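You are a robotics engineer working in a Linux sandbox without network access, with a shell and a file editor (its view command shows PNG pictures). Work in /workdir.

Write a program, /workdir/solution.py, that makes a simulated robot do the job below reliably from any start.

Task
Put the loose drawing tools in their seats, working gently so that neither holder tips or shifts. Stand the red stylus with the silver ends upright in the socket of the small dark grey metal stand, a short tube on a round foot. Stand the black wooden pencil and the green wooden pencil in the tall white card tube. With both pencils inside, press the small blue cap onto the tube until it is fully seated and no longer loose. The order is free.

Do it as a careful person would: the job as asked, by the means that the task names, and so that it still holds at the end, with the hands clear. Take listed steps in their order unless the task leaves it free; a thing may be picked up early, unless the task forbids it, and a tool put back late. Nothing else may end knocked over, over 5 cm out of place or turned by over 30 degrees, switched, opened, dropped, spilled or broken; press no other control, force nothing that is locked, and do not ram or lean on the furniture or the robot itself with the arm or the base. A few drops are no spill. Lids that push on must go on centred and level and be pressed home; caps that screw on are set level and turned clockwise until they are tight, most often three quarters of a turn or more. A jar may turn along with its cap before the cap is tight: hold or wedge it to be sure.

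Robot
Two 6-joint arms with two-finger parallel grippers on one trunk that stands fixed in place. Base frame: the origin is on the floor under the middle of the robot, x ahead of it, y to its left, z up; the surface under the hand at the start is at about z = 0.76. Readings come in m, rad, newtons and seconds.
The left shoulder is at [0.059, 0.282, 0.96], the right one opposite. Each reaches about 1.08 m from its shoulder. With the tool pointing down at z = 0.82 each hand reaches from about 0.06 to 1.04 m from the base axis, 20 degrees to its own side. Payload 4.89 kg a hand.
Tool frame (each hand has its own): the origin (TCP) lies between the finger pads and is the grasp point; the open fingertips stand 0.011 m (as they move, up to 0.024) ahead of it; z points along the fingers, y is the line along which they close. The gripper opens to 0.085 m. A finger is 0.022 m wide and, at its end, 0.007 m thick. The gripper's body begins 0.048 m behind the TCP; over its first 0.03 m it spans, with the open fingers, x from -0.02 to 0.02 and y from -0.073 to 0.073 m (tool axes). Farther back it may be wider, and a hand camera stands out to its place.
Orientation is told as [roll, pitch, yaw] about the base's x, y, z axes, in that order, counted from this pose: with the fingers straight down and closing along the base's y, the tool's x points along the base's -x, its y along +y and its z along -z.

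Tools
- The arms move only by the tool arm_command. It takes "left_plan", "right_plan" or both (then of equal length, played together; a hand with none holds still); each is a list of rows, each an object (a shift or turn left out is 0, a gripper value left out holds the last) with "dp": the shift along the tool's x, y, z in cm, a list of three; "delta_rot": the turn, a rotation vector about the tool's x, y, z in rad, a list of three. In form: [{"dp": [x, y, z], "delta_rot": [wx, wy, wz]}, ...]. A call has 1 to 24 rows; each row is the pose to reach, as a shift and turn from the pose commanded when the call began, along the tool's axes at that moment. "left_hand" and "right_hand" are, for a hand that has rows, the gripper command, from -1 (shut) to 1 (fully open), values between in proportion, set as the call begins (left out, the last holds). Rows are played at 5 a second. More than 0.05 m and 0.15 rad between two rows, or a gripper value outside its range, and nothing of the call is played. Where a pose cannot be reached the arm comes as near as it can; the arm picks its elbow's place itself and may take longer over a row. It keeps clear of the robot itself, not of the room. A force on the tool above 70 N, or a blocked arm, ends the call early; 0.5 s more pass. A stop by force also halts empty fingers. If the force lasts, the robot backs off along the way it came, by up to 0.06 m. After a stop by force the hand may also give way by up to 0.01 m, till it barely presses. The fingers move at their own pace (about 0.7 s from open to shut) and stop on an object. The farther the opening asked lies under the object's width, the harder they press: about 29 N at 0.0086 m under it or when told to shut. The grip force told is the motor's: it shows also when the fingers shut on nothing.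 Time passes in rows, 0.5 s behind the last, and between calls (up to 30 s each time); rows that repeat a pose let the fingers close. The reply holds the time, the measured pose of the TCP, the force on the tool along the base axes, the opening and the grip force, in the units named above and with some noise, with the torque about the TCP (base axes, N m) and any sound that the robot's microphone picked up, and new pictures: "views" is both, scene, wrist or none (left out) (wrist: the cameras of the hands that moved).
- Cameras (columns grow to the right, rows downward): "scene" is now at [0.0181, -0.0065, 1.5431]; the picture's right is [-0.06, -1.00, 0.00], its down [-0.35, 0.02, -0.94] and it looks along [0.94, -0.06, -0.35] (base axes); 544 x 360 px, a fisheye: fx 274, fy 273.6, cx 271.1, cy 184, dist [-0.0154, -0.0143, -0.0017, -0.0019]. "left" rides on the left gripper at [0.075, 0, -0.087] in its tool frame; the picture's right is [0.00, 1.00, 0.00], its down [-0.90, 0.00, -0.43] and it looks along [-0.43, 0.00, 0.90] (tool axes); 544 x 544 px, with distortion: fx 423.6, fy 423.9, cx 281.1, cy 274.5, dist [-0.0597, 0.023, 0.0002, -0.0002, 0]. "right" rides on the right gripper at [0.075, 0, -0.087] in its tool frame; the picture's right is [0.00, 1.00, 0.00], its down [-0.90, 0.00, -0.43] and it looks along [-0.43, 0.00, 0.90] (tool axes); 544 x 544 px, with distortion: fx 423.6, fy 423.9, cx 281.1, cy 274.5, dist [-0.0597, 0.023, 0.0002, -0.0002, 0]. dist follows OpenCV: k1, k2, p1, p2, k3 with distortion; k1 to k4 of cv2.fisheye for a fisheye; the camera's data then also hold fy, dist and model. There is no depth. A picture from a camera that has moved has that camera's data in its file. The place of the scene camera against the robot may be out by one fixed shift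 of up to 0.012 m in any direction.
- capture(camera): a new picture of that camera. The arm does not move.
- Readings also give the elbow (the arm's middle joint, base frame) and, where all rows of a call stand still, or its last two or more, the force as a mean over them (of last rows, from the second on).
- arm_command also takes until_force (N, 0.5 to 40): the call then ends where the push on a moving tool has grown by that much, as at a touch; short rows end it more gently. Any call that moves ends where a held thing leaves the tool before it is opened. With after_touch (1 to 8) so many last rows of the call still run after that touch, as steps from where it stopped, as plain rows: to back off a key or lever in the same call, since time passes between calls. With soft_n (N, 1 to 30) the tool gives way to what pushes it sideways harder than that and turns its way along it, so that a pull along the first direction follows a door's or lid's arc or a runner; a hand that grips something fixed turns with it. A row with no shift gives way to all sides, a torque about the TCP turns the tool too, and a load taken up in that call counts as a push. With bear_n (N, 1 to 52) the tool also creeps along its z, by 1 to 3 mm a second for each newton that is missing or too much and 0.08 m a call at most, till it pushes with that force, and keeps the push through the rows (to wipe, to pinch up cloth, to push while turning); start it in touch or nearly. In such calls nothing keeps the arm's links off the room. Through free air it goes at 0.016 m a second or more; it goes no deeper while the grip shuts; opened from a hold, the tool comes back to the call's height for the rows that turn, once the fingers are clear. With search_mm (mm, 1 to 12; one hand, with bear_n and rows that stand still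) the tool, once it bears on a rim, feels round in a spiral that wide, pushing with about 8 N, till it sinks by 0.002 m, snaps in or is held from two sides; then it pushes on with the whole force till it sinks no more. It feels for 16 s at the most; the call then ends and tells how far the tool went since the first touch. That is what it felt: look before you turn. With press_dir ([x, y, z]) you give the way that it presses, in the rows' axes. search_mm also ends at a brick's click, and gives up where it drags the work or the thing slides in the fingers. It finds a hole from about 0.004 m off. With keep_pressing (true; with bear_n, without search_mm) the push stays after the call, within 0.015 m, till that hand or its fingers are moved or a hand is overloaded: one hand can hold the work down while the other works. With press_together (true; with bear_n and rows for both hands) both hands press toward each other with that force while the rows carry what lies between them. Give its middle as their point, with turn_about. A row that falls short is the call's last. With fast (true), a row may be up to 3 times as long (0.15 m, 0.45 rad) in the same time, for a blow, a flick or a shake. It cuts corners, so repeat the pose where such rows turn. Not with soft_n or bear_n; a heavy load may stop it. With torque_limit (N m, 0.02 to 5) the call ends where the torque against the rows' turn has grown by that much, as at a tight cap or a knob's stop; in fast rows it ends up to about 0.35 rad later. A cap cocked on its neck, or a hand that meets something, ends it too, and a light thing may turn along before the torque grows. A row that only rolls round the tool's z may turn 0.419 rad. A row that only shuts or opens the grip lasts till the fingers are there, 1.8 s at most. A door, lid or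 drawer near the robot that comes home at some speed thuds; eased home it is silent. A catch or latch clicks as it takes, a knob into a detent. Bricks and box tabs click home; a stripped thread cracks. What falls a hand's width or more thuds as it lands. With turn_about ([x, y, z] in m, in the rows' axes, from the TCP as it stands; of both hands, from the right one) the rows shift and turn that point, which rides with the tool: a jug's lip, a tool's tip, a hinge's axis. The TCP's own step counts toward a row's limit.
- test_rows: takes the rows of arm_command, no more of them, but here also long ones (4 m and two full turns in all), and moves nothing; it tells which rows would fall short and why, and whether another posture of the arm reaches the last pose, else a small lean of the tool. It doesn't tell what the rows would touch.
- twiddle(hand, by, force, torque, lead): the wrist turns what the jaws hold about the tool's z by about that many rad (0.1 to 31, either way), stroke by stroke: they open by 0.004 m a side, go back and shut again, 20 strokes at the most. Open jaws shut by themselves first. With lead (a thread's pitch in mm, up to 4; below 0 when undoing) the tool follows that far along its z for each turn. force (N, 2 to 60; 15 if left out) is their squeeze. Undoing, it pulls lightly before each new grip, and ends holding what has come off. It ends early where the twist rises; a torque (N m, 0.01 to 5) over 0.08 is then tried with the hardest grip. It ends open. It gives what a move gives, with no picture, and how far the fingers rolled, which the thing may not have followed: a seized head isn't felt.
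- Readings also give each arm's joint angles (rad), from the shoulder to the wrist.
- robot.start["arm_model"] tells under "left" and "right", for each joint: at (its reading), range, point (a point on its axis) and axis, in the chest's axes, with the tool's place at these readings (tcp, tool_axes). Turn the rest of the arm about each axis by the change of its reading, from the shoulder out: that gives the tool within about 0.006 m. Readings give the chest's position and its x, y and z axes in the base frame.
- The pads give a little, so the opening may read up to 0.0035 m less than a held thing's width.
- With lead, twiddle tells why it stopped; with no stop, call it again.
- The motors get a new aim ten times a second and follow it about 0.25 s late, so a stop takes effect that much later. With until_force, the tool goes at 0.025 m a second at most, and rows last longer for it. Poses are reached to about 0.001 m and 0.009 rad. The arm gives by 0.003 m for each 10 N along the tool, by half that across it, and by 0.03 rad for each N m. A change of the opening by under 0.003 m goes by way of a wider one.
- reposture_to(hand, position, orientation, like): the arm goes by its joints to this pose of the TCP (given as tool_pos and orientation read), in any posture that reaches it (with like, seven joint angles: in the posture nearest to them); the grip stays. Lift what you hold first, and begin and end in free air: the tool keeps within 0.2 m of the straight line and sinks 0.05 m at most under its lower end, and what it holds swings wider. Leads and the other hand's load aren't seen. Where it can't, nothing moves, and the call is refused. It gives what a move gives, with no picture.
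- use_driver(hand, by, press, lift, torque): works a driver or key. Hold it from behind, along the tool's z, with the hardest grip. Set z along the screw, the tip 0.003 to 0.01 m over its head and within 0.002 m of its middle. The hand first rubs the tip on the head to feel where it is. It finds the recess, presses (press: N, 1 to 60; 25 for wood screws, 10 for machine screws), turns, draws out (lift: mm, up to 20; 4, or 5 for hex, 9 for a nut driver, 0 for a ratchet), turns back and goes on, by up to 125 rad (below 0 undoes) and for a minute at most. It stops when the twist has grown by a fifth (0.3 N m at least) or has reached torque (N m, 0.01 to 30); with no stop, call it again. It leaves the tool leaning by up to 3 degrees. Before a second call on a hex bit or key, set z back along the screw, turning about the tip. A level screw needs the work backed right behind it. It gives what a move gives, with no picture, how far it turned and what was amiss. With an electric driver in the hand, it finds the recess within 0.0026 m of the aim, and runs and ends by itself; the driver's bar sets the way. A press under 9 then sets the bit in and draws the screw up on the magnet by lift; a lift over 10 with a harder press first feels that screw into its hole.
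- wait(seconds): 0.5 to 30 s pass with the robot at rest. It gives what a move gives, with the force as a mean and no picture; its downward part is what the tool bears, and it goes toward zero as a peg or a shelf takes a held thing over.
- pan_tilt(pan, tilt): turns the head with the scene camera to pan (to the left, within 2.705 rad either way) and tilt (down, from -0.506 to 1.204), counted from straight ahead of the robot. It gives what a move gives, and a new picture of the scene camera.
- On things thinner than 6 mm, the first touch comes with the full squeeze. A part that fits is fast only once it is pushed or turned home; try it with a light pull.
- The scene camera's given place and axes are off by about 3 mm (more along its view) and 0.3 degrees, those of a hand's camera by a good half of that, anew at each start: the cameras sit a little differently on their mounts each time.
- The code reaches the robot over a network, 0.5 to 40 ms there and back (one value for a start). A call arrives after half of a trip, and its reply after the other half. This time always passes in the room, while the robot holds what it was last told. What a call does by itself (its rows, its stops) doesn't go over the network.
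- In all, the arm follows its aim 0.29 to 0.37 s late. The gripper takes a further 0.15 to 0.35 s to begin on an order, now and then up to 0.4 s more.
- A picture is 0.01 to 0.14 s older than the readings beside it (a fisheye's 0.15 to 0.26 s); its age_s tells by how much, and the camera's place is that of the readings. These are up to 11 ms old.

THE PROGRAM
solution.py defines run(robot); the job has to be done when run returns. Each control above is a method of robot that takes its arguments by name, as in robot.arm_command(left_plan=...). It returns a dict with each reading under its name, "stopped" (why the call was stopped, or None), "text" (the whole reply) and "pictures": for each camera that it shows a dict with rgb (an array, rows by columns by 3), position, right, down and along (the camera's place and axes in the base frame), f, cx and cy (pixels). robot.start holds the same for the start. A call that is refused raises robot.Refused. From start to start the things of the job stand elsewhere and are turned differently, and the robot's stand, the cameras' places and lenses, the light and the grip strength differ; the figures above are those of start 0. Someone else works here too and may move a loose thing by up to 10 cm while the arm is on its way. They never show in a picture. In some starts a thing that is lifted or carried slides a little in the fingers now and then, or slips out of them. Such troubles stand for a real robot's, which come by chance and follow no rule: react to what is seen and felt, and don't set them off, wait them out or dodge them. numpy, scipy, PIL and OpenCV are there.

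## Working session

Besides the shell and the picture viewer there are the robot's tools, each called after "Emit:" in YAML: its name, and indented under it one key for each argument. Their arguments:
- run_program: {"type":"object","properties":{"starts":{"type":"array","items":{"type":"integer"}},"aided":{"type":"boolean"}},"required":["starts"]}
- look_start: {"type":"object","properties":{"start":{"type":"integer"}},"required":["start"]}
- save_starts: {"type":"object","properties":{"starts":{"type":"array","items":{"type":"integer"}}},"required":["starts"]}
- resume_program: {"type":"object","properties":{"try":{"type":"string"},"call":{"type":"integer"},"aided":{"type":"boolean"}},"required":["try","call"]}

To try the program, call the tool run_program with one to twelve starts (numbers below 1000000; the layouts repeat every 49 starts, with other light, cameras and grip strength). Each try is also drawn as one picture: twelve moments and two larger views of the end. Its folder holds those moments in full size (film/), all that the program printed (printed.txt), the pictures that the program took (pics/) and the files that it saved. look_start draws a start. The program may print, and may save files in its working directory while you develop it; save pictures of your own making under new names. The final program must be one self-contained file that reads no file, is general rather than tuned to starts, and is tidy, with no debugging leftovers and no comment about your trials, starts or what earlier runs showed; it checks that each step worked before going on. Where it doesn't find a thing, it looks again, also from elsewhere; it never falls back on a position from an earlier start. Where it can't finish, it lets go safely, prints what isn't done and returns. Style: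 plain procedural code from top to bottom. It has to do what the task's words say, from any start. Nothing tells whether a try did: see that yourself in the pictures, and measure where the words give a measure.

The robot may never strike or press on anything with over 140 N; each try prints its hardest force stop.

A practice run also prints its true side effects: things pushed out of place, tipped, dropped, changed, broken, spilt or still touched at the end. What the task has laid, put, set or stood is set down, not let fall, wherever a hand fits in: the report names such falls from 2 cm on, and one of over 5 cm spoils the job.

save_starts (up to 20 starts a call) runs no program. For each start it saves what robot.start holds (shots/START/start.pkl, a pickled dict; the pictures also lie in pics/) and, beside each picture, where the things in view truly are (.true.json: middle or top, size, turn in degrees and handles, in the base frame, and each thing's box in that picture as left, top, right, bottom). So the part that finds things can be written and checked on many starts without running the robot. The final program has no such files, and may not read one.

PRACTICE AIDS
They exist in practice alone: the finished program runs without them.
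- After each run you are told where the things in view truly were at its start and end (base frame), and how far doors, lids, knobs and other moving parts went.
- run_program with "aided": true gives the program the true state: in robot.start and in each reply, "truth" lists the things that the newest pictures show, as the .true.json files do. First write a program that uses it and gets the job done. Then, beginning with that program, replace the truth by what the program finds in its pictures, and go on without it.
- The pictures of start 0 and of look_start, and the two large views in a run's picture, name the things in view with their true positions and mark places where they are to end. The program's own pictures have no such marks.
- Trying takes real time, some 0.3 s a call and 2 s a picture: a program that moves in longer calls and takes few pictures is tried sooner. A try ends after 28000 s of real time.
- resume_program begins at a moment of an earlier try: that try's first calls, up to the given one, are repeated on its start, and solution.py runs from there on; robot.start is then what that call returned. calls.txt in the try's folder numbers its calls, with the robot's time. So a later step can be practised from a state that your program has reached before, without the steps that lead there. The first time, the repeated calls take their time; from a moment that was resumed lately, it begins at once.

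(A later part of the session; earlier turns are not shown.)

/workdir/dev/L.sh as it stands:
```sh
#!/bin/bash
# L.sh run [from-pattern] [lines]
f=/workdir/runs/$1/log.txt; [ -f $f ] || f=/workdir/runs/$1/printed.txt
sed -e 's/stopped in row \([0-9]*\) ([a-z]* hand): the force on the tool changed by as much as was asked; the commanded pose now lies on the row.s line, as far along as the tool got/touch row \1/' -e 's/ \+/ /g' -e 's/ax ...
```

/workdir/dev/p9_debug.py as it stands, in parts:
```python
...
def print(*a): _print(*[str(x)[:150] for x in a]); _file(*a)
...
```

```bash
cd /workdir/dev; ./L.sh 013_start4 "PICK cap" 50; echo; ./L.sh 013_start5 "PICK cap" 70
```

```text
[76 t=212] PICK cap right [ 0.6201 -0.2499 0.7893] z [ 0. 0. -1.] cost 0.01
[78 t=219] find cap pt [ 0.6198 -0.2495 0.77 ] sc 0.97 mid [ 0.6198 -0.2495 0.765 ] 0.0s
 truth blue cap [0.62, -0.25, 0.765] yaw -90.0 tilt 0 [0.76, 0.77]
[81 t=222] stop: touch row 21 | heard: None right [0.6201, -0.2505, 0.7817] F [-1.2, -0.6, 1.1] w 0.0464
[81 t=227] touch right z shift -0.0038 -> -0.0003 eye -0.0007
[86 t=236] picked w=0.0343 pt [0.0002 0. 0.0191] ax [ 0.007 0. -1. ] sc 1.00
[87 t=240] over [ 0.6726 -0.4236 1.0391] z [-0.01 0. -1. ] w 0.0343
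[91 t=251] find tube pt [ 0.6514 -0.4147 0.96 ] sc 0.95 mid [ 0.6514 -0.4147 0.86 ] 0.0s
 truth card tube [0.651, -0.416, 0.86] yaw -175.0 tilt 0 [0.76, 0.96]
[91 t=251] mouth right pt [ 0.6525 -0.4159 0.96 ] sc 0.45
[91 t=251] mouth left pt [ 0.6514 -0.4148 0.96 ] sc 0.49
[91 t=251] held cap pt [ 0.6732 -0.4229 1.0197] ax [0.074 0.002 0.997] sc 0.41 | load [-0.002 -0.0001 0.0191] [-0.06 0.019 -0.998] was [0.0002 0. 0.0191] [ 0.007 0. -1. ] 1.6s
 truth card tube [0.651, -0.416, 0.86] yaw -175.0 tilt 0 [0.76, 0.96]
 truth blue cap [0.671, -0.423, 1.015] yaw -105.0 tilt 1 [1.009, 1.02]
[103 t=274] stop: touch row 24 | heard: None right [0.6475, -0.4168, 0.9863] F [0.4, 0.2, -0.2] w 0.0343
[103 t=279] let go at [ 0.6478 -0.4159 0.986 ] F [0.4, 0.2, -0.2] w 0.0343
[111 t=290] stop: touch row 20 | heard: None right [0.652, -0.4164, 0.9873] F [-0.7, 0.8, 1.0] w 0.0224
[112 t=294] stop: touch row 15 | heard: None right [0.6531, -0.4176, 0.9849] F [0.5, 0.0, 5.9] w 0.0231
[115 t=302] stop: stopped in row 6 (right hand): the held thing left the tool; the commanded pose is now the measured one | heard: None right [0.6532, -0.4165, 0.9869] F [1.2, -0.1, 1.3] w 0.0216
[115 t=304] pressed: height 0.0031 False
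[120 t=310] CHECK cap_is_home cap False None
[120 t=310] SEEK cap [ 0.6525 -0.4159 0.96 ]
[122 t=312] find cap None mid None 0.1s
 truth blue cap [0.645, -0.428, 0.958] yaw -110.0 tilt 0 [0.953, 0.963]
[124 t=314] find cap None mid None 0.1s
 truth blue cap [0.645, -0.428, 0.958] yaw -110.0 tilt 0 [0.953, 0.963]
[126 t=318] SURVEY
[156 t=371] find tube pt [ 0.6463 -0.4281 0.96 ] sc 0.84 mid [ 0.6463 -0.4281 0.86 ] 3.9s
[156 t=371] find stand pt [0.8625 0.227 0.81 ] sc 0.81 mid [0.8625 0.227 0.785 ] 3.7s
[156 t=371] find cap None mid None 0.1s
[156 t=371] find stylus pt [ 0.8947 -0.0538 0.7645] ax [-0.776 -0.631 0. ] sc 0.81 mid [ 0.9417 -0.0156 0.7645] 4.1s
[156 t=371] surveyed 18s cpu, edge 0.527 {'left': array([-0.002 , -0.0015, -0.0014, 0.0005, 0.001 , -0.0001, 0.001 , -0.0001, -0.0002]), 'right': array([ 0.0018, 0.0002, -0.0007, 0. , -0.0013, -0.0011, 0.0003, 0.0009, -0.0003])}
Trouble with the cap: the cap is nowhere to be seen on the desk.
[158 t=391] CHECK cap_is_home cap False None
[158 t=391] SEEK cap [ 0.6525 -0.4159 0.96 ]
[160 t=393] find cap None mid None 0.1s
 truth blue cap [0.645, -0.428, 0.958] yaw -110.0 tilt 0 [0.953, 0.963]
[162 t=396] find cap None mid None 0.1s
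 truth blue cap [0.645, -0.428, 0.958] yaw -110.0 tilt 0 [0.953, 0.963]
[164 t=398] SURVEY
[194 t=452] find tube pt [ 0.6462 -0.4283 0.96 ] sc 0.84 mid [ 0.6462 -0.4283 0.86 ] 3.8s
[194 t=452] find stand pt [0.8627 0.2269 0.81 ] sc 0.83 mid [0.8627 0.2269 0.785 ] 3.8s
[194 t=452] find cap None mid None 0.2s
[194 t=452] find stylus pt [ 0.8946 -0.0536 0.7645] ax [-0.777 -0.629 0. ] sc 0.82 mid [ 0.9416 -0.0156 0.7645] 4.4s
[194 t=452] surveyed 19s cpu, edge 0.527 {'left': array([-0.002 , -0.0015, -0.0014, 0.0005, 0.001 , -0.0001, 0.001 , -0.0001, -0.0002]), 'right': array([ 0.0018, 0.0002, -0.0007, 0. , -0.0013, -0.0011, 0.0003, 0.0009, -0.0003])}
Trouble with the cap: the cap is nowhere to be seen on the desk.
[196 t=472] CHECK cap_is_home cap False None
[196 t=472] SEEK cap [ 0.6525 -0.4159 0.96 ]
[198 t=474] find cap None mid None 0.1s
 truth blue cap [0.645, -0.428, 0.958] yaw -110.0 tilt 0 [0.953, 0.963]

[116 t=300] PICK cap right [ 0.6677 -0.2499 0.79 ] z [ 0.59 0. -0.81] cost 2.65
[121 t=316] find cap pt [ 0.673 -0.2489 0.77 ] sc 0.90 mid [ 0.673 -0.2489 0.765 ] 0.0s
 truth blue cap [0.67, -0.25, 0.765] yaw -90.0 tilt 0 [0.76, 0.77]
[124 t=319] stop: touch row 17 | heard: None right [0.6671, -0.2483, 0.7841] F [0.3, 0.0, 0.7] w 0.046
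[124 t=323] touch right z shift -0.0000 -> -0.0003 eye 0.0051
[128 t=330] picked w=0.0344 pt [0.0079 0. 0.0196] ax [-0.589 0. -0.808] sc 1.00
[129 t=335] over [ 1.0067 -0.2712 1.0405] z [ 0.59 0. -0.81] w 0.0335
Trouble with the cap: no view from the side shows both the cap and its holder.
[129 t=335] LAY cap right [0.6829 0. 0.7905]
[132 t=346] let go at [0.6831 0.0008 0.7917] F [-0.2, -0.8, 0.0] w 0.0332
[135 t=351] SEEK tube [ 0.9868 -0.2712 0.86 ]
[137 t=357] find tube pt [ 0.9875 -0.2732 0.96 ] sc 0.61 mid [ 0.9875 -0.2732 0.86 ] 0.1s
 truth card tube [0.986, -0.273, 0.86] yaw -39.0 tilt 0 [0.76, 0.96]
[137 t=357] SEEK cap [ 0.688 -0. 0.765]
[139 t=360] find cap pt [0.6848 0.0018 0.77 ] sc 0.99 mid [0.6848 0.0018 0.765 ] 0.1s
 truth blue cap [0.683, 0.002, 0.765] yaw -103.0 tilt 0 [0.76, 0.77]
[139 t=360] PICK cap right [0.6793 0.0018 0.79 ] z [ 0.59 0. -0.81] cost 2.65
[141 t=366] find cap pt [0.6856 0.0031 0.77 ] sc 0.81 mid [0.6856 0.0031 0.765 ] 0.0s
 truth blue cap [0.683, 0.002, 0.765] yaw -103.0 tilt 0 [0.76, 0.77]
[143 t=368] stop: touch row 20 | heard: None right [0.679, 0.0054, 0.7839] F [0.1, 0.0, 0.4] w 0.0461
[143 t=373] touch right z shift -0.0003 -> -0.0001 eye 0.0053
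[147 t=380] picked w=0.0333 pt [ 0.0075 -0. 0.0187] ax [-0.589 0. -0.808] sc 1.00
[148 t=385] over [ 1.0075 -0.2732 1.0396] z [ 0.59 0. -0.81] w 0.0333
Trouble with the cap: no view from the side shows both the cap and its holder.
[148 t=385] LAY cap right [0.683 0. 0.7896]
[151 t=396] let go at [0.6833 0.001 0.7898] F [-0.2, -0.3, 2.1] w 0.0333
[154 t=401] SEEK tube [ 0.9875 -0.2732 0.86 ]
[156 t=406] find tube pt [ 0.9873 -0.2732 0.96 ] sc 0.58 mid [ 0.9873 -0.2732 0.86 ] 0.1s
 truth card tube [0.986, -0.273, 0.86] yaw -39.0 tilt 0 [0.76, 0.96]
[156 t=406] SEEK cap [ 0.688 -0. 0.765]
[158 t=410] find cap pt [0.688 0.0022 0.77 ] sc 0.99 mid [0.688 0.0022 0.765 ] 0.1s
 truth blue cap [0.686, 0.002, 0.765] yaw -104.0 tilt 0 [0.76, 0.77]
[158 t=410] PICK cap right [0.6825 0.0022 0.79 ] z [ 0.59 0. -0.81] cost 2.65
[160 t=416] find cap pt [0.6886 0.0027 0.77 ] sc 0.81 mid [0.6886 0.0027 0.765 ] 0.0s
 truth blue cap [0.686, 0.002, 0.765] yaw -104.0 tilt 0 [0.76, 0.77]
[163 t=419] stop: touch row 18 | heard: None right [0.6826, 0.0023, 0.7842] F [-0.4, 0.8, 0.3] w 0.0465
[163 t=423] touch right z shift -0.0001 -> -0.0005 eye 0.0050
[167 t=431] picked w=0.0331 pt [0.008 0. 0.0193] ax [-0.587 0. -0.81 ] sc 1.00
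[168 t=436] over [ 1.0074 -0.2732 1.0403] z [ 0.59 0. -0.81] w 0.0331
Trouble with the cap: no view from the side shows both the cap and its holder.
[168 t=436] LAY cap right [ 0.6831 -0. 0.7903]
[169 t=436] stop: stopped in row 17 (right hand): the held thing left the tool; the commanded pose is now the measured one | heard: thud right [0.6819, 0.0008, 0.8607] F [0.0, 0.3, -0.2] w 0.0
Trouble with the cap: the right arm was stopped on its way: stopped in row 17 (right hand): the held thing left the tool; the commanded pose is now the measured one.
[169 t=440] SEEK tube [ 0.9873 -0.2732 0.86 ]
[171 t=445] find tube pt [ 0.9875 -0.2735 0.96 ] sc 0.59 mid [ 0.9875 -0.2735 0.86 ] 0.1s
 truth card tube [0.986, -0.273, 0.86] yaw -39.0 tilt 0 [0.76, 0.96]
[171 t=445] PICK stylus left [0.823 0.2828 0.7849] z [ 0. 0. -1.] cost 0.08
[173 t=452] find stylus pt [0.784 0.3328 0.7645] ax [-0.611 0.792 0. ] sc 0.90 mid [0.8209 0.2849 0.7645] 0.7s
 truth stylus [0.821, 0.287, 0.765] yaw -52.0 tilt 3 [0.76, 0.77]
[177 t=457] stop: touch row 14 | heard: None left [0.8213, 0.2816, 0.7836] F [-0.8, 0.3, 0.5] w 0.028
[177 t=460] touch left z shift -0.0004 -> -0.0001 eye 0.0001
[180 t=466] picked w=0.0091 pt [-0.0626 0. 0.0195] ax [-1. -0. 0.] sc 1.00
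[180 t=466] LAY stylus left [0.688 0.0024 0.7849]
[184 t=478] stop: touch row 7 | heard: None left [0.6897, 0.0011, 0.7941] F [-0.4, -0.6, 0.8] w 0.0091
[184 t=480] let go at [0.6905 0.0027 0.794 ] F [-0.4, -0.6, 0.8] w 0.0091
[187 t=486] SEEK stylus [0.688 0.0003 0.7654]
[189 t=488] find stylus pt [ 0.6912 -0.064 0.7645] ax [ 0.004 -1. 0. ] sc 0.65 mid [ 0.691 -0.0035 0.7645] 1.3s
 truth stylus [0.687, -0.003, 0.775] yaw 90.0 tilt 10 [0.76, 0.79]
[189 t=488] PICK stylus left [0.6909 0.0112 0.7856] z [ 0. -0.71 -0.71] cost 1.80
[192 t=497] find stylus pt [ 0.6897 -0.0617 0.7645] ax [-0.012 -1. 0. ] sc 0.74 mid [ 0.6905 -0.0012 0.7645] 0.7s
 truth stylus [0.687, -0.003, 0.775] yaw 90.0 tilt 10 [0.76, 0.79]
[196 t=502] stop: touch row 14 | heard: None left [0.6904, 0.0118, 0.7847] F [-0.2, -0.3, 0.1] w 0.0284
[196 t=505] touch left z shift -0.0001 -> -0.0004 eye -0.0001
[199 t=511] picked w=0.0091 pt [0.039 0. 0.0675] ax [ 0.708 -0. 0.706] sc 1.00
[201 t=519] over [ 0.9264 -0.045 0.9033] z [ 0.35 -0.61 -0.71] w 0.0091
[204 t=523] find stand pt [ 0.9364 -0.0631 0.81 ] sc 0.91 mid [ 0.9364 -0.0631 0.785 ] 0.0s
 truth stylus stand [0.935, -0.063, 0.785] yaw -110.0 tilt 0 [0.76, 0.81]
[204 t=523] mouth left pt [ 0.9344 -0.0607 0.81 ] sc 0.52
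[204 t=523] mouth right pt [ 0.9362 -0.0632 0.81 ] sc 0.58
[204 t=523] held rod pt [ 0.9294 -0.0469 0.8294] ax [-0.063 0.127 -0.99 ] sc 0.48 mid [ 0.9332 -0.0546 0.8893] | load [ 0.05 -0.0003 0.0548] [0.802 0.013 0.597] was [0.039 0. 0.0675] [ 0.708 -0. 0.706] 0.4s
```

```bash
cd /workdir/dev; awk '$1>=92 && $1<=118' ../runs/013_start4/moves.txt | sed 's/ \+/ /g' | cut -c1-130; python3 -c "import mujoco" 2>&1 | tail -1; python3 - <<'E'
import json,glob
for s in range(30):
    d={}
    for f in glob.glob(f'/workdir/shots/{s}/pics/*.true.json'):
        t=json.load(open(f)); t=t.get('things',t) if isinstance(t,dict) else t
        for x in t:
            if 'centre' in x: d.setdefault(x['name'],x['centre'][:2])
    print(s,'tube',d.get('card tube'),'cap',d.get('blue cap'),'stand',d.get('stylus stand'))
E
```

```text
93 left 37 pos [0.4174 0.7005 1.1984] err [-2.6 0.5 -1.6] rot 0.005 F [-0.6, 0.0, 0.1] w 0.0851 travel
94 right 10 pos [ 0.6403 -0.412 1.0005] err [-0.9 1.1 -0.4] rot 0.006 F [-0.6, 0.5, 0.2] w 0.0343 glide
95 right 1 pos [ 0.6402 -0.4129 1.0003] err [-1.8 1.2 -1. ] rot 0.007 F [-0.5, 0.3, -0.5] w 0.0343 trim
96 right 1 pos [ 0.6422 -0.4126 1.001 ] err [-0.7 1.7 -0.8] rot 0.007 F [-0.3, 0.5, -0.3] w 0.0343 trim
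97 right 1 pos [ 0.6423 -0.4138 1.0003] err [ 0.1 1. -1.5] rot 0.007 F [0.3, -0.2, -0.3] w 0.0343 trim
98 right 1 pos [ 0.6399 -0.4128 1.0014] err [-1.4 1.5 -0.9] rot 0.007 F [-0.7, 0.8, -0.5] w 0.0343 trim
99 right 1 pos [ 0.6412 -0.4127 1.0003] err [-1.3 2. -1.7] rot 0.007 F [0.4, -0.6, 0.4] w 0.0343 trim
100 right 7 pos [ 0.6422 -0.4128 0.9889] err [-0.3 1.9 -0.4] rot 0.007 F [-0.3, 0.6, -0.1] w 0.0343 glide
101 right 1 pos [ 0.6422 -0.4128 0.9888] err [0.5 2.2 0. ] rot 0.007 F [0.8, -0.1, -1.4] w 0.0343 trim
102 right 1 pos [ 0.6413 -0.414 0.989 ] err [0.3 1.3 0.7] rot 0.007 F [-0.2, -0.1, -0.1] w 0.0343 trim
103 right 24 pos [ 0.6478 -0.4159 0.986 ] err [-0.4 1.4 0.2] rot 0.005 F [0.4, 0.2, -0.2] w 0.0343 STOP insert_cap
104 right 5 pos [ 0.6475 -0.4157 0.9848] err [-0.7 1.6 -1. ] rot 0.005 F [0.0, -0.6, 1.1] w 0.0464 set_fingers
105 right 1 pos [ 0.6475 -0.4157 0.9848] err [-0.7 1.6 -1. ] rot 0.005 F [0.0, -0.3, 0.2] w 0.0464 set_fingers
106 right 5 pos [ 0.6463 -0.4149 1.0056] err [-1.9 2.4 -0.2] rot 0.005 F [-0.7, -0.4, 0.1] w 0.0464 glide
107 right 5 pos [ 0.6464 -0.415 1.0055] err [-1.8 2.3 -0.3] rot 0.005 F [-0.2, 1.1, 0.7] w 0.0224 set_fingers
108 right 1 pos [ 0.6464 -0.415 1.0055] err [-1.8 2.3 -0.3] rot 0.005 F [0.7, 0.7, -0.4] w 0.0224 set_fingers
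109 right 4 pos [ 0.6515 -0.4141 1.001 ] err [-1.2 1.8 -0.8] rot 0.005 F [0.5, 0.5, 0.0] w 0.0224 glide
110 right 1 pos [ 0.6536 -0.415 1.0015] err [-0.1 2.4 -0.9] rot 0.005 F [-0.6, -0.6, 0.0] w 0.0224 trim
111 right 23 pos [ 0.6523 -0.4155 0.987 ] err [-1.4 1.9 0.2] rot 0.005 F [-0.7, 0.8, 1.0] w 0.0224 STOP glide
112 right 15 pos [ 0.6534 -0.4167 0.9846] err [-0.3 0.7 0.1] rot 0.010 F [0.5, 0.0, 5.9] w 0.0231 STOP glide
113 right 12 pos [ 0.654 -0.4166 0.9818] err [0.3 0.8 6.4] rot 0.007 F [0.1, -0.8, 17.1] w 0.0247 glide
114 right 1 pos [ 0.654 -0.4165 0.9817] err [0.3 0.9 6.3] rot 0.007 F [1.5, -1.7, 18.4] w 0.0247 glide
115 right 11 pos [ 0.6535 -0.4156 0.9866] err [-0.2 1.8 0. ] rot 0.002 F [1.2, -0.1, 1.3] w 0.0216 STOP glide
116 right 6 pos [ 0.654 -0.4169 1.0358] err [ 0.3 0.5 -0.8] rot 0.003 F [-0.1, 0.1, -0.7] w 0.0216 glide
117 right 5 pos [ 0.643 -0.411 1.0611] err [0.5 1.2 0.1] rot 0.005 F [0.2, 0.0, 0.7] w 0.0847 travel
0 tube [0.716, -0.046] cap [0.67, -0.2] stand None
1 tube [0.544, -0.41] cap [0.62, -0.25] stand None
2 tube [0.923, -0.105] cap [0.67, -0.25] stand None
3 tube [0.605, -0.298] cap [0.57, -0.2] stand [0.786, 0.003]
4 tube [0.651, -0.416] cap [0.62, -0.25] stand None
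5 tube [0.986, -0.273] cap [0.67, -0.25] stand None
6 tube [0.603, 0.029] cap [0.57, -0.2] stand None
7 tube [0.549, -0.276] cap [0.62, -0.3] stand [0.789, 0.072]
8 tube [0.671, -0.401] cap [0.62, -0.2] stand [0.692, 0.112]
9 tube [0.889, -0.266] cap [0.67, -0.25] stand [0.712, -0.085]
10 tube [0.679, -0.435] cap [0.62, -0.25] stand None
11 tube [0.719, -0.247] cap [0.62, -0.2] stand None
12 tube [0.869, -0.224] cap [0.62, -0.3] stand None
13 tube [0.71, -0.245] cap [0.57, -0.25] stand [0.57, 0.011]
14 tube [0.879, -0.235] cap [0.62, -0.2] stand None
15 tube [0.915, -0.133] cap [0.62, -0.25] stand None
16 tube [0.637, -0.44] cap [0.62, -0.25] stand None
17 tube [0.819, -0.332] cap [0.62, -0.3] stand [0.62, 0.03]
18 tube [0.833, -0.135] cap [0.67, -0.25] stand None
19 tube [0.879, -0.186] cap [0.62, -0.25] stand None
20 tube [0.745, -0.402] cap [0.62, -0.2] stand None
21 tube [0.797, -0.42] cap [0.62, -0.3] stand None
22 tube [0.597, -0.42] cap [0.62, -0.3] stand None
23 tube [0.768, -0.323] cap [0.62, -0.25] stand [0.643, 0.185]
24 tube [0.798, -0.144] cap [0.62, -0.2] stand None
25 tube [0.64, -0.291] cap [0.57, -0.3] stand [0.722, -0.045]
26 tube [0.734, -0.197] cap [0.67, -0.3] stand None
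27 tube [0.763, -0.169] cap [0.67, -0.25] stand None
28 tube [0.848, -0.294] cap [0.62, -0.25] stand None
29 tube [0.734, -0.379] cap None stand None
```

View /workdir/runs/013_start1/dbg_05_cap.png

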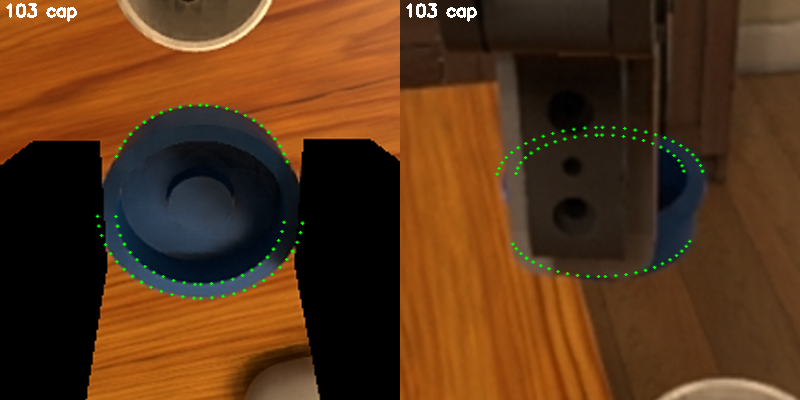

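```bash
cd /workdir; mkdir -p exp; cat > exp/head.py <<'E'
import numpy as np
def show(r, tag, hand="right"):
    print(tag, "pos", r[hand+"_tool_pos"], "F", r.get(hand+"_mean force", r[hand+"_force"]), "T", r[hand+"_torque"], "w", r[hand+"_grip_width"], "STOP" if r["stopped"] else "", r.get("heard") or "")
def truth(robot, cam="right"):
    t = robot.capture(camera=cam)["truth"]
    t = t.get("things", t) if isinstance(t, dict) else t
    print("    ", [(x["name"][:4], x["centre"], x.get("tilt"), x.get("foot_top_z")) for x in t if x["name"] in ("blue cap", "card tube")])
def mv(robot, d, n=1, hold=0, hand="right", **k):
    rows = [{"dp": list(np.array(d, float) / 10 * (i + 1) / n)} for i in range(n)]
    return robot.arm_command(**{hand + "_plan": rows + rows[-1:] * hold}, **k)
def grip(robot, w, hand="right"):
    return robot.arm_command(**{hand + "_plan": [{}] * 7, hand + "_hand": 2 * w / 0.085 - 1})
E
cat exp/head.py > solution.py; cat >> solution.py <<'E'
def run(robot):
    show(robot.start, "start"); truth(robot)
    show(mv(robot, [0, 0, -10], 3), "up")
    show(grip(robot, 0.0), "grip")
    show(mv(robot, [0, 0, 20], 20, until_force=2.5), "touch")
    for i in range(9):
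        r = mv(robot, [0, 0, 1], 1, 3); show(r, "step %d" % i)
        if i % 2: truth(robot)
        if r.get("heard"): break
    show(mv(robot, [0, 0, -25], 10), "up"); truth(robot)
E
```

```text
(no output)
```

Emit:
resume_program:
  try: "013_start4"
  call: 111
  aided: true

```text
start 4: the program ran to its end; ended at 310 s after 16 calls; force stops 0; side effects: none; picture: runs/014_start4/film.png
truly, at the start (base frame, m): stylus middle [0.938, -0.016, 0.765], turned 39.0 degrees; stylus stand top [0.863, 0.227, 0.768], turned -37.0 degrees; drawing pencil middle [0.645, 0.397, 0.764], turned -92.0 degrees; pencil tube top [0.651, -0.416, 0.764], turned -175.0 degrees; drawing pencil middle [0.761, 0.447, 0.764], turned -39.0 degrees; card tube middle [0.651, -0.416, 0.86], turned -175.0 degrees; blue cap middle [0.62, -0.25, 0.765], turned -90.0 degrees
truly, at the end (base frame, m): stylus middle [0.938, -0.016, 0.765], turned 39.0 degrees; stylus stand top [0.863, 0.227, 0.768], turned -37.0 degrees; drawing pencil middle [0.649, -0.422, 0.85], turned 113.0 degrees; pencil tube top [0.651, -0.416, 0.764], turned -173.0 degrees; drawing pencil middle [0.649, -0.411, 0.85], turned -33.0 degrees; card tube middle [0.651, -0.416, 0.86], turned -173.0 degrees; blue cap middle [0.651, -0.416, 0.957], turned -107.0 degrees; computer mouse middle [0.875, -0.41, 0.779], turned 6.0 degrees
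truly, parts that move: trackpad slides from 0 (shut) to 1 (open) mm: -0 at the start, -0 to -0 on the way, -0 at the end; fn key slides from 0 (shut) to 1 (open) mm: -0 at the start, -0 to -0 on the way, -0 at the end; left alt key slides from 0 (shut) to 1 (open) mm: -0 at the start, -0 to -0 on the way, -0 at the end; left ctrl key slides from 0 (shut) to 1 (open) mm: -0 at the start, -0 to -0 on the way, -0 at the end; space bar slides from 0 (shut) to 1 (open) mm: -0 at the start, -0 to -0 on the way, -0 at the end; letter z key slides from 0 (shut) to 1 (open) mm: -0 at the start, -0 to -0 on the way, -0 at the end
start pos [0.649, -0.4152, 0.9909] F [0.8, 0.2, 0.6] T [0.01, 0.0, -0.03] w 0.0223 STOP 
     [('card', [0.65, -0.416, 0.86], 0, [0.76, 0.96]), ('blue', [0.65, -0.416, 0.961], 3, [0.955, 0.967])]
up pos [0.6491, -0.4153, 1.0007] F [-0.5, -0.1, -0.3] T [0.04, 0.02, 0.01] w 0.0223  
grip pos [0.6491, -0.4153, 1.0007] F [-0.05, 0.15, -0.05] T [-0.01, -0.01, 0.02] w 0.0  
touch pos [0.6502, -0.4164, 0.9855] F [0.2, 0.3, 0.0] T [-0.03, 0.02, 0.0] w 0.0 STOP 
step 0 pos [0.6502, -0.4163, 0.9847] F [-0.23, -0.2, 0.17] T [0.01, 0.03, 0.01] w 0.0  
step 1 pos [0.6501, -0.4164, 0.9841] F [-0.05, 0.1, 1.17] T [0.01, 0.01, 0.0] w 0.0  
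     [('card', [0.65, -0.416, 0.86], 0, [0.76, 0.96]), ('blue', [0.65, -0.416, 0.959], 1, [0.953, 0.964])]
step 2 pos [0.6502, -0.4164, 0.9836] F [0.22, -0.02, 3.76] T [0.02, 0.01, 0.0] w 0.0  
step 3 pos [0.6504, -0.4164, 0.9834] F [-0.06, 0.13, 6.28] T [0.04, 0.02, 0.0] w 0.0  
     [('card', [0.651, -0.416, 0.86], 0, [0.76, 0.96]), ('blue', [0.651, -0.416, 0.958], 0, [0.953, 0.963])]
step 4 pos [0.6505, -0.4164, 0.9832] F [-0.04, -0.08, 8.41] T [-0.01, 0.09, -0.04] w 0.0  
step 5 pos [0.6505, -0.4164, 0.9831] F [-0.26, 0.05, 8.13] T [-0.03, 0.08, 0.01] w 0.0  
     [('card', [0.651, -0.416, 0.86], 0, [0.76, 0.96]), ('blue', [0.651, -0.416, 0.958], 1, [0.952, 0.963])]
step 6 pos [0.6507, -0.4162, 0.9822] F [-0.52, -0.18, 9.76] T [0.01, 0.06, 0.02] w 0.0  snap
up pos [0.6478, -0.4164, 1.0035] F [0.8, 0.6, -1.0] T [-0.01, 0.0, 0.02] w 0.0  
     [('card', [0.651, -0.416, 0.86], 0, [0.76, 0.96]), ('blue', [0.651, -0.416, 0.957], 0, [0.952, 0.962])]
```

```bash
cd /workdir; cat exp/head.py > solution.py; cat >> solution.py <<'E'
def run(robot):
    show(mv(robot, [0, 0, -10], 3), "up")
    show(mv(robot, [-4, -1, 0], 3), "side")
    show(mv(robot, [0, 0, 20], 20, until_force=2.5), "touch")
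    for i in range(11):
        r = mv(robot, [0, 0, 1], 1, 3); show(r, "step %d" % i)
        if i % 2: truth(robot)
        if r.get("heard"): break
    show(mv(robot, [0, 0, -25], 10), "up"); truth(robot)
E
```

```text
(no output)
```

Emit:
resume_program:
  try: "013_start4"
  call: 111
  aided: true

```text
start 4: the program ran to its end; ended at 309 s after 17 calls; force stops 0; side effects: none; picture: runs/015_start4/film.png
truly, at the start (base frame, m): stylus middle [0.938, -0.016, 0.765], turned 39.0 degrees; stylus stand top [0.863, 0.227, 0.768], turned -37.0 degrees; drawing pencil middle [0.645, 0.397, 0.764], turned -92.0 degrees; pencil tube top [0.651, -0.416, 0.764], turned -175.0 degrees; drawing pencil middle [0.761, 0.447, 0.764], turned -39.0 degrees; card tube middle [0.651, -0.416, 0.86], turned -175.0 degrees; blue cap middle [0.62, -0.25, 0.765], turned -90.0 degrees
truly, at the end (base frame, m): stylus middle [0.938, -0.016, 0.765], turned 39.0 degrees; stylus stand top [0.863, 0.227, 0.768], turned -37.0 degrees; pencil tube top [0.65, -0.416, 0.764], turned -172.0 degrees; card tube middle [0.65, -0.416, 0.86], turned -172.0 degrees; blue cap middle [0.65, -0.416, 0.957], turned -106.0 degrees; computer mouse middle [0.875, -0.41, 0.779], turned 6.0 degrees; memory card middle [0.942, -0.515, 0.761], turned -20.0 degrees
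up pos [0.6493, -0.4152, 1.0011] F [0.0, 0.5, -0.3] T [-0.02, -0.01, 0.0] w 0.0223  
side pos [0.6528, -0.4182, 1.0003] F [-0.5, 0.3, 0.0] T [0.0, -0.02, 0.02] w 0.0223  
touch pos [0.6535, -0.4181, 0.99] F [-0.5, 0.2, 0.3] T [-0.01, 0.0, 0.01] w 0.0223 STOP 
step 0 pos [0.6535, -0.418, 0.9895] F [0.13, 0.02, 1.57] T [0.0, 0.02, -0.02] w 0.0223  
step 1 pos [0.6535, -0.4179, 0.9889] F [-0.19, -0.46, 1.88] T [-0.01, 0.01, -0.03] w 0.0223  
     [('card', [0.65, -0.416, 0.86], 0, [0.76, 0.96]), ('blue', [0.65, -0.416, 0.96], 2, [0.954, 0.965])]
step 2 pos [0.6535, -0.4181, 0.9877] F [0.25, -0.21, 2.44] T [-0.01, 0.06, -0.02] w 0.0223  
step 3 pos [0.6535, -0.4181, 0.9875] F [0.26, 0.14, 4.02] T [0.03, 0.0, 0.01] w 0.0223  
     [('card', [0.65, -0.416, 0.86], 0, [0.76, 0.96]), ('blue', [0.65, -0.416, 0.958], 1, [0.953, 0.963])]
step 4 pos [0.6535, -0.418, 0.9875] F [0.06, 0.1, 4.67] T [0.03, 0.01, 0.02] w 0.0223  
step 5 pos [0.6537, -0.418, 0.9874] F [-0.06, -0.25, 6.82] T [0.04, 0.07, -0.04] w 0.0223  
     [('card', [0.65, -0.416, 0.86], 0, [0.76, 0.96]), ('blue', [0.65, -0.416, 0.958], 1, [0.953, 0.963])]
step 6 pos [0.6539, -0.418, 0.9872] F [-0.02, 0.02, 8.77] T [0.06, 0.06, 0.0] w 0.0223  
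step 7 pos [0.6542, -0.418, 0.9862] F [-0.16, -0.1, 9.55] T [0.01, 0.09, -0.01] w 0.0223  snap
     [('card', [0.651, -0.416, 0.86], 0, [0.76, 0.96]), ('blue', [0.651, -0.416, 0.957], 0, [0.952, 0.962])]
up pos [0.6526, -0.4174, 1.0067] F [0.1, 0.6, 0.7] T [0.01, 0.03, 0.01] w 0.0223  
     [('card', [0.65, -0.416, 0.86], 0, [0.76, 0.96]), ('blue', [0.65, -0.416, 0.957], 0, [0.952, 0.962])]
```

```bash
cd /workdir/runs; for d in 012_* 013_*; do f=$d/log.txt; [ -f $f ] || f=$d/printed.txt; echo "== $d"; grep -E "PICK|left the tool|held rod|held cap" $f | grep -v "^Trouble" | sed -E 's/ +/ /g; s/pt \[[^]]*\] ax \[[^]]*\] sc ([0-9.]+)( mid \[[^]]*\])?/sc \1/; s/stopped in row ([0-9]+) \(([a-z]+) hand\): the held thing left the tool; the commanded pose is now the measured one/LOST row \1/; s/(PICK [a-z ]+) \[.*/\1/; s/ [0-9.]+s$//' | cut -c1-170; done 2>/dev/null | head -120
```

```text
== 012_start0
[30 t=53] PICK black pencil left
[45 t=112] held rod sc 0.48 | load [ 0.1758 -0.0009 0.0207] [ 1. -0.006 0.002] was [ 0.1737 -0. 0.0219] [1. 0. 0.002]
[55 t=142] PICK green pencil left
[70 t=180] held rod sc 0.44 | load [ 0.1746 -0.0015 0.021 ] [ 1. -0.01 0.004] was [0.1732 0. 0.0217] [ 1. 0. -0.]
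[80 t=209] PICK cap right
[146 t=354] PICK stylus left
[159 t=385] held rod sc 0.61 | load [ 0.0388 -0.0004 0.0694] [ 0.705 -0.002 0.71 ] was [0.038 0. 0.0692] [0.706 0. 0.708]
== 012_start1
[30 t=52] PICK black pencil left
[38 t=98] stop: LOST row 20 | heard: None right [0.4212, -0.6997, 1.1999] F [0.0, -0.4, 0.4] w 0.0851
[40 t=106] PICK black pencil left
[51 t=127] PICK black pencil left
[62 t=149] PICK black pencil left
[76 t=177] PICK black pencil left
[88 t=200] PICK black pencil left
[101 t=228] PICK black pencil left
[113 t=257] held rod sc 0.51 | load [ 0.1713 -0.0011 0.0222] [ 1. -0.003 -0.006] was [0.172 0. 0.0202] [ 1. 0. -0.001]
[124 t=289] PICK green pencil left
[137 t=313] PICK green pencil left
[150 t=335] PICK green pencil left
[162 t=357] PICK green pencil left
[174 t=379] PICK green pencil left
[186 t=401] PICK green pencil left
[198 t=423] PICK green pencil left
[210 t=445] PICK stylus left
[224 t=478] held rod sc 0.22 | load [ 0.0361 -0.0085 0.0683] [ 0.709 -0.115 0.695] was [ 0.0366 -0. 0.0673] [ 0.706 -0. 0.709]
[228 t=487] held rod sc 0.20 | load [ 0.0354 -0.0085 0.0696] [ 0.704 -0.114 0.701] was [ 0.0366 -0. 0.0673] [ 0.706 -0. 0.709]
[232 t=497] held rod sc 0.51 | load [ 0.0373 -0.0077 0.0688] [ 0.712 -0.095 0.696] was [ 0.0366 -0. 0.0673] [ 0.706 -0. 0.709]
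== 012_start2
[30 t=52] PICK black pencil left
[42 t=108] held rod sc 0.47 | load [0.1738 0.0012 0.0206] [ 1. -0.001 -0.006] was [ 0.1729 -0. 0.0201] [ 1. -0. -0.003]
[54 t=138] PICK green pencil left
[68 t=174] held rod sc 0.43 | load [0.1726 0.0004 0.0215] [ 1. -0.003 0.001] was [0.1735 0. 0.0209] [ 1. -0. -0.001]
[78 t=207] PICK cap right
[96 t=249] PICK cap right
[113 t=286] PICK cap right
[130 t=322] PICK cap right
[147 t=359] PICK cap right
[164 t=396] PICK cap right
[181 t=432] PICK cap right
[197 t=467] PICK stylus left
[213 t=509] held rod sc 0.61 | load [0.0391 0.0004 0.0699] [ 0.703 -0.023 0.711] was [ 0.0389 -0. 0.0687] [ 0.707 -0. 0.707]
[219 t=516] held rod sc 0.63 | load [0.0399 0.0007 0.069 ] [ 0.717 -0.016 0.697] was [0.0391 0.0004 0.0699] [ 0.703 -0.023 0.711]
[225 t=524] held rod sc 0.62 | load [0.0402 0.0009 0.0685] [ 0.724 -0.009 0.69 ] was [0.0399 0.0007 0.069 ] [ 0.717 -0.016 0.697]
[231 t=531] held rod sc 0.61 | load [0.0403 0.0004 0.0689] [ 0.721 -0.031 0.693] was [0.0402 0.0009 0.0685] [ 0.724 -0.009 0.69 ]
[238 t=539] held rod sc 0.63 | load [0.0409 0.0005 0.0681] [ 0.73 -0.017 0.683] was [0.0403 0.0004 0.0689] [ 0.721 -0.031 0.693]
== 012_start3
[30 t=52] PICK black pencil left
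[43 t=111] held rod sc 0.50 | load [ 0.1724 -0.0013 0.0205] [ 1. 0. -0.001] was [ 0.1732 -0. 0.0216] [ 1. -0. 0.003]
[53 t=140] PICK green pencil left
[73 t=190] PICK green pencil left
[86 t=224] held rod sc 0.46 | load [ 0.1748 -0.0012 0.021 ] [1. 0.002 0.005] was [ 0.1734 -0. 0.0216] [ 1. -0. 0.002]
[97 t=254] PICK cap right
[354 t=774] PICK stylus right
[367 t=807] held rod sc 0.58 | load [ 0.0377 -0.0017 0.0666] [ 0.714 -0.005 0.7 ] was [0.038 0. 0.0683] [ 0.707 -0. 0.707]
[374 t=815] held rod sc 0.58 | load [ 0.0383 -0.0022 0.0657] [ 0.735 -0.007 0.678] was [ 0.0377 -0.0017 0.0666] [ 0.714 -0.005 0.7 ]
== 012_start4
[30 t=52] PICK black pencil left
[43 t=111] held rod sc 0.49 | load [0.174 0.0011 0.0354] [0.995 0.01 0.102] was [0.1728 0. 0.0209] [ 1. 0. -0.004]
[53 t=142] PICK green pencil left
[63 t=168] stop: LOST row 9 | heard: thud left [0.6484, -0.3617, 1.2661] F [-0.5, 1.3, -0.4] w 0.0
[67 t=184] PICK green pencil right
[81 t=217] held rod sc 0.49 | load [ 0.1733 -0.0001 0.0289] [ 0.999 -0.001 0.043] was [0.1727 0. 0.0211] [1. 0. 0.005]
[94 t=252] PICK cap right
[375 t=804] PICK stylus right
[395 t=846] PICK stylus right
[412 t=877] held rod sc 0.30 | load [ 0.0393 -0.0009 0.0695] [ 0.705 -0.004 0.709] was [ 0.038 -0. 0.0679] [0.7 0. 0.715]
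== 012_start5
[30 t=52] PICK black pencil left
[44 t=103] stop: LOST row 9 | heard: thud left [0.8324, 0.0703, 0.9612] F [1.3, -0.5, 0.4] w 0.0
[46 t=107] PICK black pencil left
[68 t=154] PICK black pencil right
[80 t=176] PICK black pencil right
[94 t=206] held rod sc 0.49 | load [0.1705 0.0006 0.0252] [ 1. -0.01 0.003] was [0.1728 0. 0.0214] [1. 0. 0.003]
[104 t=232] PICK green pencil left
[126 t=281] PICK green pencil right
[135 t=297] stop: LOST row 22 | heard: thud right [0.9507, -0.2656, 1.247] F [-0.3, 0.3, -0.1] w 0.0
[153 t=404] PICK stylus left
[176 t=465] PICK stylus left
[195 t=503] held rod sc 0.56 | load [ 0.0379 -0.0007 0.07 ] [0.71 0.024 0.703] was [ 0.0375 -0. 0.0709] [ 0.7 -0. 0.715]
== 013_start1
[30 t=52] PICK black pencil left
[43 t=116] held rod sc 0.60 | load [ 0.1651 -0.0007 0.0198] [ 1. -0.002 -0.005] was [ 0.1669 -0. 0.0196] [ 1. -0. -0.002]
[54 t=147] PICK green pencil left
[65 t=171] PICK green pencil left
[77 t=202] held rod sc 0.54 | load [0.1664 0.0003 0.0209] [ 1. -0.002 0.004] was [0.1662 0. 0.0201] [1. 0. 0.]
[88 t=234] PICK cap right
[103 t=270] held cap sc 0.36 | load [-0.0003 0.0011 0.0187] [ 0.003 -0.026 -1. ] was [-0.0002 -0. 0.0189] [ 0.005 0. -1. ]
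[130 t=331] held cap sc 0.33 | load [-0.0005 0.001 0.018 ] [ 0.099 -0.023 -0.995] was [-0.0002 -0. 0.0189] [ 0.005 0. -1. ]
[137 t=354] held cap sc 0.36 | load [-0.001 0.0007 0.0181] [ 0.094 -0.006 -0.996] was [-0.0005 0.001 0.018 ] [ 0.099 -0.023 -0.995]
[157 t=402] PICK stylus left
[173 t=440] held rod sc 0.58 | load [0.0414 0.0002 0.0682] [0.705 0.011 0.709] was [ 0.0386 -0. 0.0678] [ 0.703 -0. 0.711]
== 013_start2
[30 t=53] PICK black pencil left
[42 t=109] held rod sc 0.63 | load [0.1664 0.0015 0.0204] [ 1. -0. 0.] was [0.167 0. 0.0196] [ 1. 0. -0.002]
[52 t=138] PICK green pencil left
[66 t=175] held rod sc 0.56 | load [0.1651 0.0005 0.021 ] [ 1. -0.004 0.003] was [0.1672 0. 0.0199] [1. 0. 0.]
[73 t=184] held rod sc 0.51 | load [0.1456 0.0011 0.0208] [1. 0.001 0.002] was [0.1651 0.0005 0.021 ] [ 1. -0.004 0.003]
[82 t=207] PICK green pencil right
[96 t=245] held rod sc 0.52 | load [0.167 0.0016 0.0199] [1. 0.004 0.004] was [0.1674 0. 0.0201] [1. 0. 0.001]
[107 t=274] PICK cap right
[123 t=316] held cap sc 0.31 | load [0.0066 0.0007 0.02 ] [-0.335 0.01 -0.942] was [0.0071 0. 0.0196] [-0.343 0. -0.939]
[141 t=360] PICK stylus left
[155 t=392] held rod sc 0.56 | load [0.0387 0.0015 0.067 ] [0.703 0.01 0.711] was [ 0.038 -0. 0.0673] [ 0.702 -0. 0.712]
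== 013_start4
[30 t=52] PICK black pencil left
[43 t=115] held rod sc 0.61 | load [ 0.1685 -0.0005 0.0302] [0.997 0.001 0.075] was [ 0.1669 -0. 0.0208] [ 1. -0. 0.004]
[53 t=146] PICK green pencil left
[66 t=180] held rod sc 0.50 | load [ 0.1681 -0.0004 0.0191] [ 1. 0.002 -0.002] was [ 0.1666 -0. 0.0195] [ 1. -0. -0.003]
[76 t=212] PICK cap right
[91 t=251] held cap sc 0.41 | load [-0.002 -0.0001 0.0191] [-0.06 0.019 -0.998] was [0.0002 0. 0.0191] [ 0.007 0. -1. ]
[115 t=302] stop: LOST row 6 | heard: None right [0.6532, -0.4165, 0.9869] F [1.2, -0.1, 1.3] w 0.0216
[234 t=549] PICK stylus right
[251 t=590] PICK stylus right
[264 t=618] held rod sc 0.60 | load [ 0.0398 -0.0001 0.069 ] [ 0.706 -0.005 0.709] was [ 0.0388 -0. 0.0673] [ 0.708 -0. 0.706]
== 013_start5
[30 t=52] PICK black pencil left
[39 t=101] stop: LOST row 18 | heard: thud left [0.7149, 0.0032, 0.8686] F [0.4, 0.9, 0.2] w 0.0
[43 t=115] PICK black pencil right
```

```bash
cd /workdir/dev; ./L.sh 013_start2 "erasers" 34 | cut -c1-200; awk '$1>=66 && $1<=72' ../runs/013_start2/moves.txt | sed 's/ \+/ /g' | cut -c1-130
```

```text
[52 t=138] erasers [[0.002, -0.011, -0.0]] tube pt [ 0.9221 -0.1048 0.96 ] sc 0.55
[52 t=138] CHECK pencil_is_in black pencil True None
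[52 t=138] PICK green pencil left [0.741 0.3099 0.7849] z [ 0. 0. -1.] cost 1.49
[54 t=143] find green pencil pt [0.8122 0.1595 0.764 ] ax [ 0.425 -0.905 0. ] sc 0.67 mid [0.7756 0.2373 0.764 ] 0.7s
 truth drawing pencil [0.924, -0.111, 0.85] yaw 95.0 tilt 87 [0.764, 0.936]
 truth drawing pencil [0.775, 0.237, 0.764] yaw -65.0 tilt 0 [0.76, 0.768]
[56 t=146] stop: touch row 16 | heard: None left [0.7426, 0.3109, 0.7836] F [0.8, -0.1, 0.9] w 0.0283
[56 t=150] touch left z shift -0.0003 -> -0.0002 eye 0.0008
[59 t=155] picked w=0.0078 pt [0.1672 0. 0.0199] ax [1. 0. 0.] sc 1.00
[63 t=170] over [ 0.9101 -0.0895 1.1572] z [ 0.71 -0.71 -0. ] w 0.0078
[66 t=175] find tube pt [ 0.9238 -0.1027 0.96 ] sc 0.79 mid [ 0.9238 -0.1027 0.86 ] 0.1s
 truth card tube [0.923, -0.105, 0.86] yaw -67.0 tilt 0 [0.76, 0.96]
[66 t=175] mouth left pt [ 0.9238 -0.1027 0.96 ] sc 0.00
[66 t=175] held rod pt [ 0.9247 -0.1054 0.9917] ax [-0.004 -0.008 -1. ] sc 0.56 mid [ 0.9251 -0.1047 1.0777] | load [0.1651 0.0005 0.021 ] [ 1. -0.004 0.003] was [0.1672 0. 0.0199] [1. 0. 0.] 0.2s
 truth drawing pencil [0.924, -0.111, 0.85] yaw 95.0 tilt 87 [0.764, 0.936]
 truth drawing pencil [0.926, -0.105, 1.077] yaw -167.0 tilt 90 [0.991, 1.163]
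[69 t=178] stop: touch row 11 | heard: None left [0.9172, -0.0854, 1.1135] F [-0.2, 0.5, -0.3] w 0.0078
The green pencil met something on its way in.
[73 t=184] find tube pt [ 0.9238 -0.1025 0.96 ] sc 0.76 mid [ 0.9238 -0.1025 0.86 ] 0.1s
 truth card tube [0.923, -0.105, 0.86] yaw -67.0 tilt 0 [0.76, 0.96]
[73 t=184] mouth left pt [ 0.9238 -0.1025 0.96 ] sc 0.00
[73 t=184] held rod pt [ 0.9315 -0.0989 1.0098] ax [-0.001 0.005 -1. ] sc 0.51 mid [ 0.9315 -0.0993 1.0958] | load [0.1456 0.0011 0.0208] [1. 0.001 0.002] was [0.1651 0.0005 0.021 ] [ 1. -0.004 0.003]
 truth drawing pencil [0.925, -0.111, 0.85] yaw 98.0 tilt 87 [0.764, 0.936]
 truth drawing pencil [0.932, -0.1, 1.075] yaw 102.0 tilt 90 [0.988, 1.161]
Trouble with the green pencil: the green pencil has slid too far in the fingers.
[73 t=184] LAY green pencil left [0.7924 0.0426 0.7839]
[77 t=198] let go at [0.792 0.0425 0.784 ] F [-0.6, -0.3, 0.3] w 0.0078
[80 t=204] SEEK green pencil [0.7511 0.0854 0.7633]
[82 t=207] find green pencil pt [0.6745 0.1612 0.764 ] ax [-0.709 0.705 0. ] sc 0.66 mid [0.7355 0.1006 0.764 ] 1.6s
 truth drawing pencil [0.925, -0.111, 0.85] yaw 98.0 tilt 87 [0.764, 0.936]
 truth drawing pencil [0.736, 0.1, 0.764] yaw 135.0 tilt 0 [0.76, 0.768]
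[82 t=207] PICK green pencil right [0.793 0.0435 0.7849] z [ 0. 0. -1.] cost 1.47
[85 t=219] find green pencil pt [0.6751 0.1603 0.764 ] ax [-0.709 0.706 0. ] sc 0.61 mid [0.736 0.0996 0.764 ] 0.8s
 truth drawing pencil [0.925, -0.111, 0.85] yaw 98.0 tilt 87 [0.764, 0.936]
67 left 5 pos [ 0.915 -0.0852 1.1549] err [-0.7 0.3 -0.3] rot 0.002 F [0.5, -0.2, -0.5] w 0.0078 glide
68 left 1 pos [ 0.916 -0.0853 1.1551] err [-0.6 0.4 -0.3] rot 0.002 F [-0.1, 0.1, 0.5] w 0.0078 trim
69 left 40 pos [ 0.9158 -0.0853 1.1133] err [-0.8 0.4 0. ] rot 0.002 F [-0.2, 0.5, -0.3] w 0.0078 STOP glide
70 left 7 pos [ 0.9163 -0.0858 1.1554] err [-0.3 -0.1 0. ] rot 0.003 F [0.1, 0.3, -1.0] w 0.0078 glide
71 right 3 pos [ 0.8623 -0.2201 1.1531] err [ 0.5 -0.5 -0.8] rot 0.003 F [0.8, 0.6, 0.6] w 0.085 travel
```

```bash
cd /workdir/runs/013_start2; ls dbg*; python3 ../../dev/sheet.py /workdir/viz/a.png 1 900 dbg_03_rod.png dbg_04_rod.png; cat ../../dev/sheet.py | head -20
```

```text
dbg_01_rod.png
dbg_02_erasers.png
dbg_03_rod.png
dbg_04_rod.png
dbg_05_rod.png
dbg_06_erasers.png
dbg_07_cap.png
dbg_08_rod.png
dbg_map30.png
import sys,glob,cv2,numpy as np
# sheet.py out.png cols size files...   (splits wide debug pictures into squares)
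out,cols,size=sys.argv[1],int(sys.argv[2]),int(sys.argv[3]); tiles=[]
for f in sys.argv[4:]:
    im=cv2.imread(f); h=im.shape[0]
    for x in range(0,im.shape[1]-h+1,h):
        t=cv2.resize(im[:,x:x+h],(size,size),interpolation=cv2.INTER_AREA)
        cv2.putText(t,f.split('/')[1].replace('start','s')+' '+f.split('/')[-1][:-4].replace('dbg_',''),(3,size-6),0,0.42,(0,255,255),1); tiles.append(t)
while len(tiles)%cols: tiles.append(np.zeros((size,size,3),np.uint8))
cv2.imwrite(out,np.vstack([np.hstack(tiles[i:i+cols]) for i in range(0,len(tiles),cols)]))Traceback (most recent call last):
  File "/workdir/runs/013_start2/../../dev/sheet.py", line 8, in <module>
    cv2.putText(t,f.split('/')[1].replace('start','s')+' '+f.split('/')[-1][:-4].replace('dbg_',''),(3,size-6),0,0.42,(0,255,255),1); tiles.append(t)
                  ~~~~~~~~~~~~^^^
IndexError: list index out of range
```

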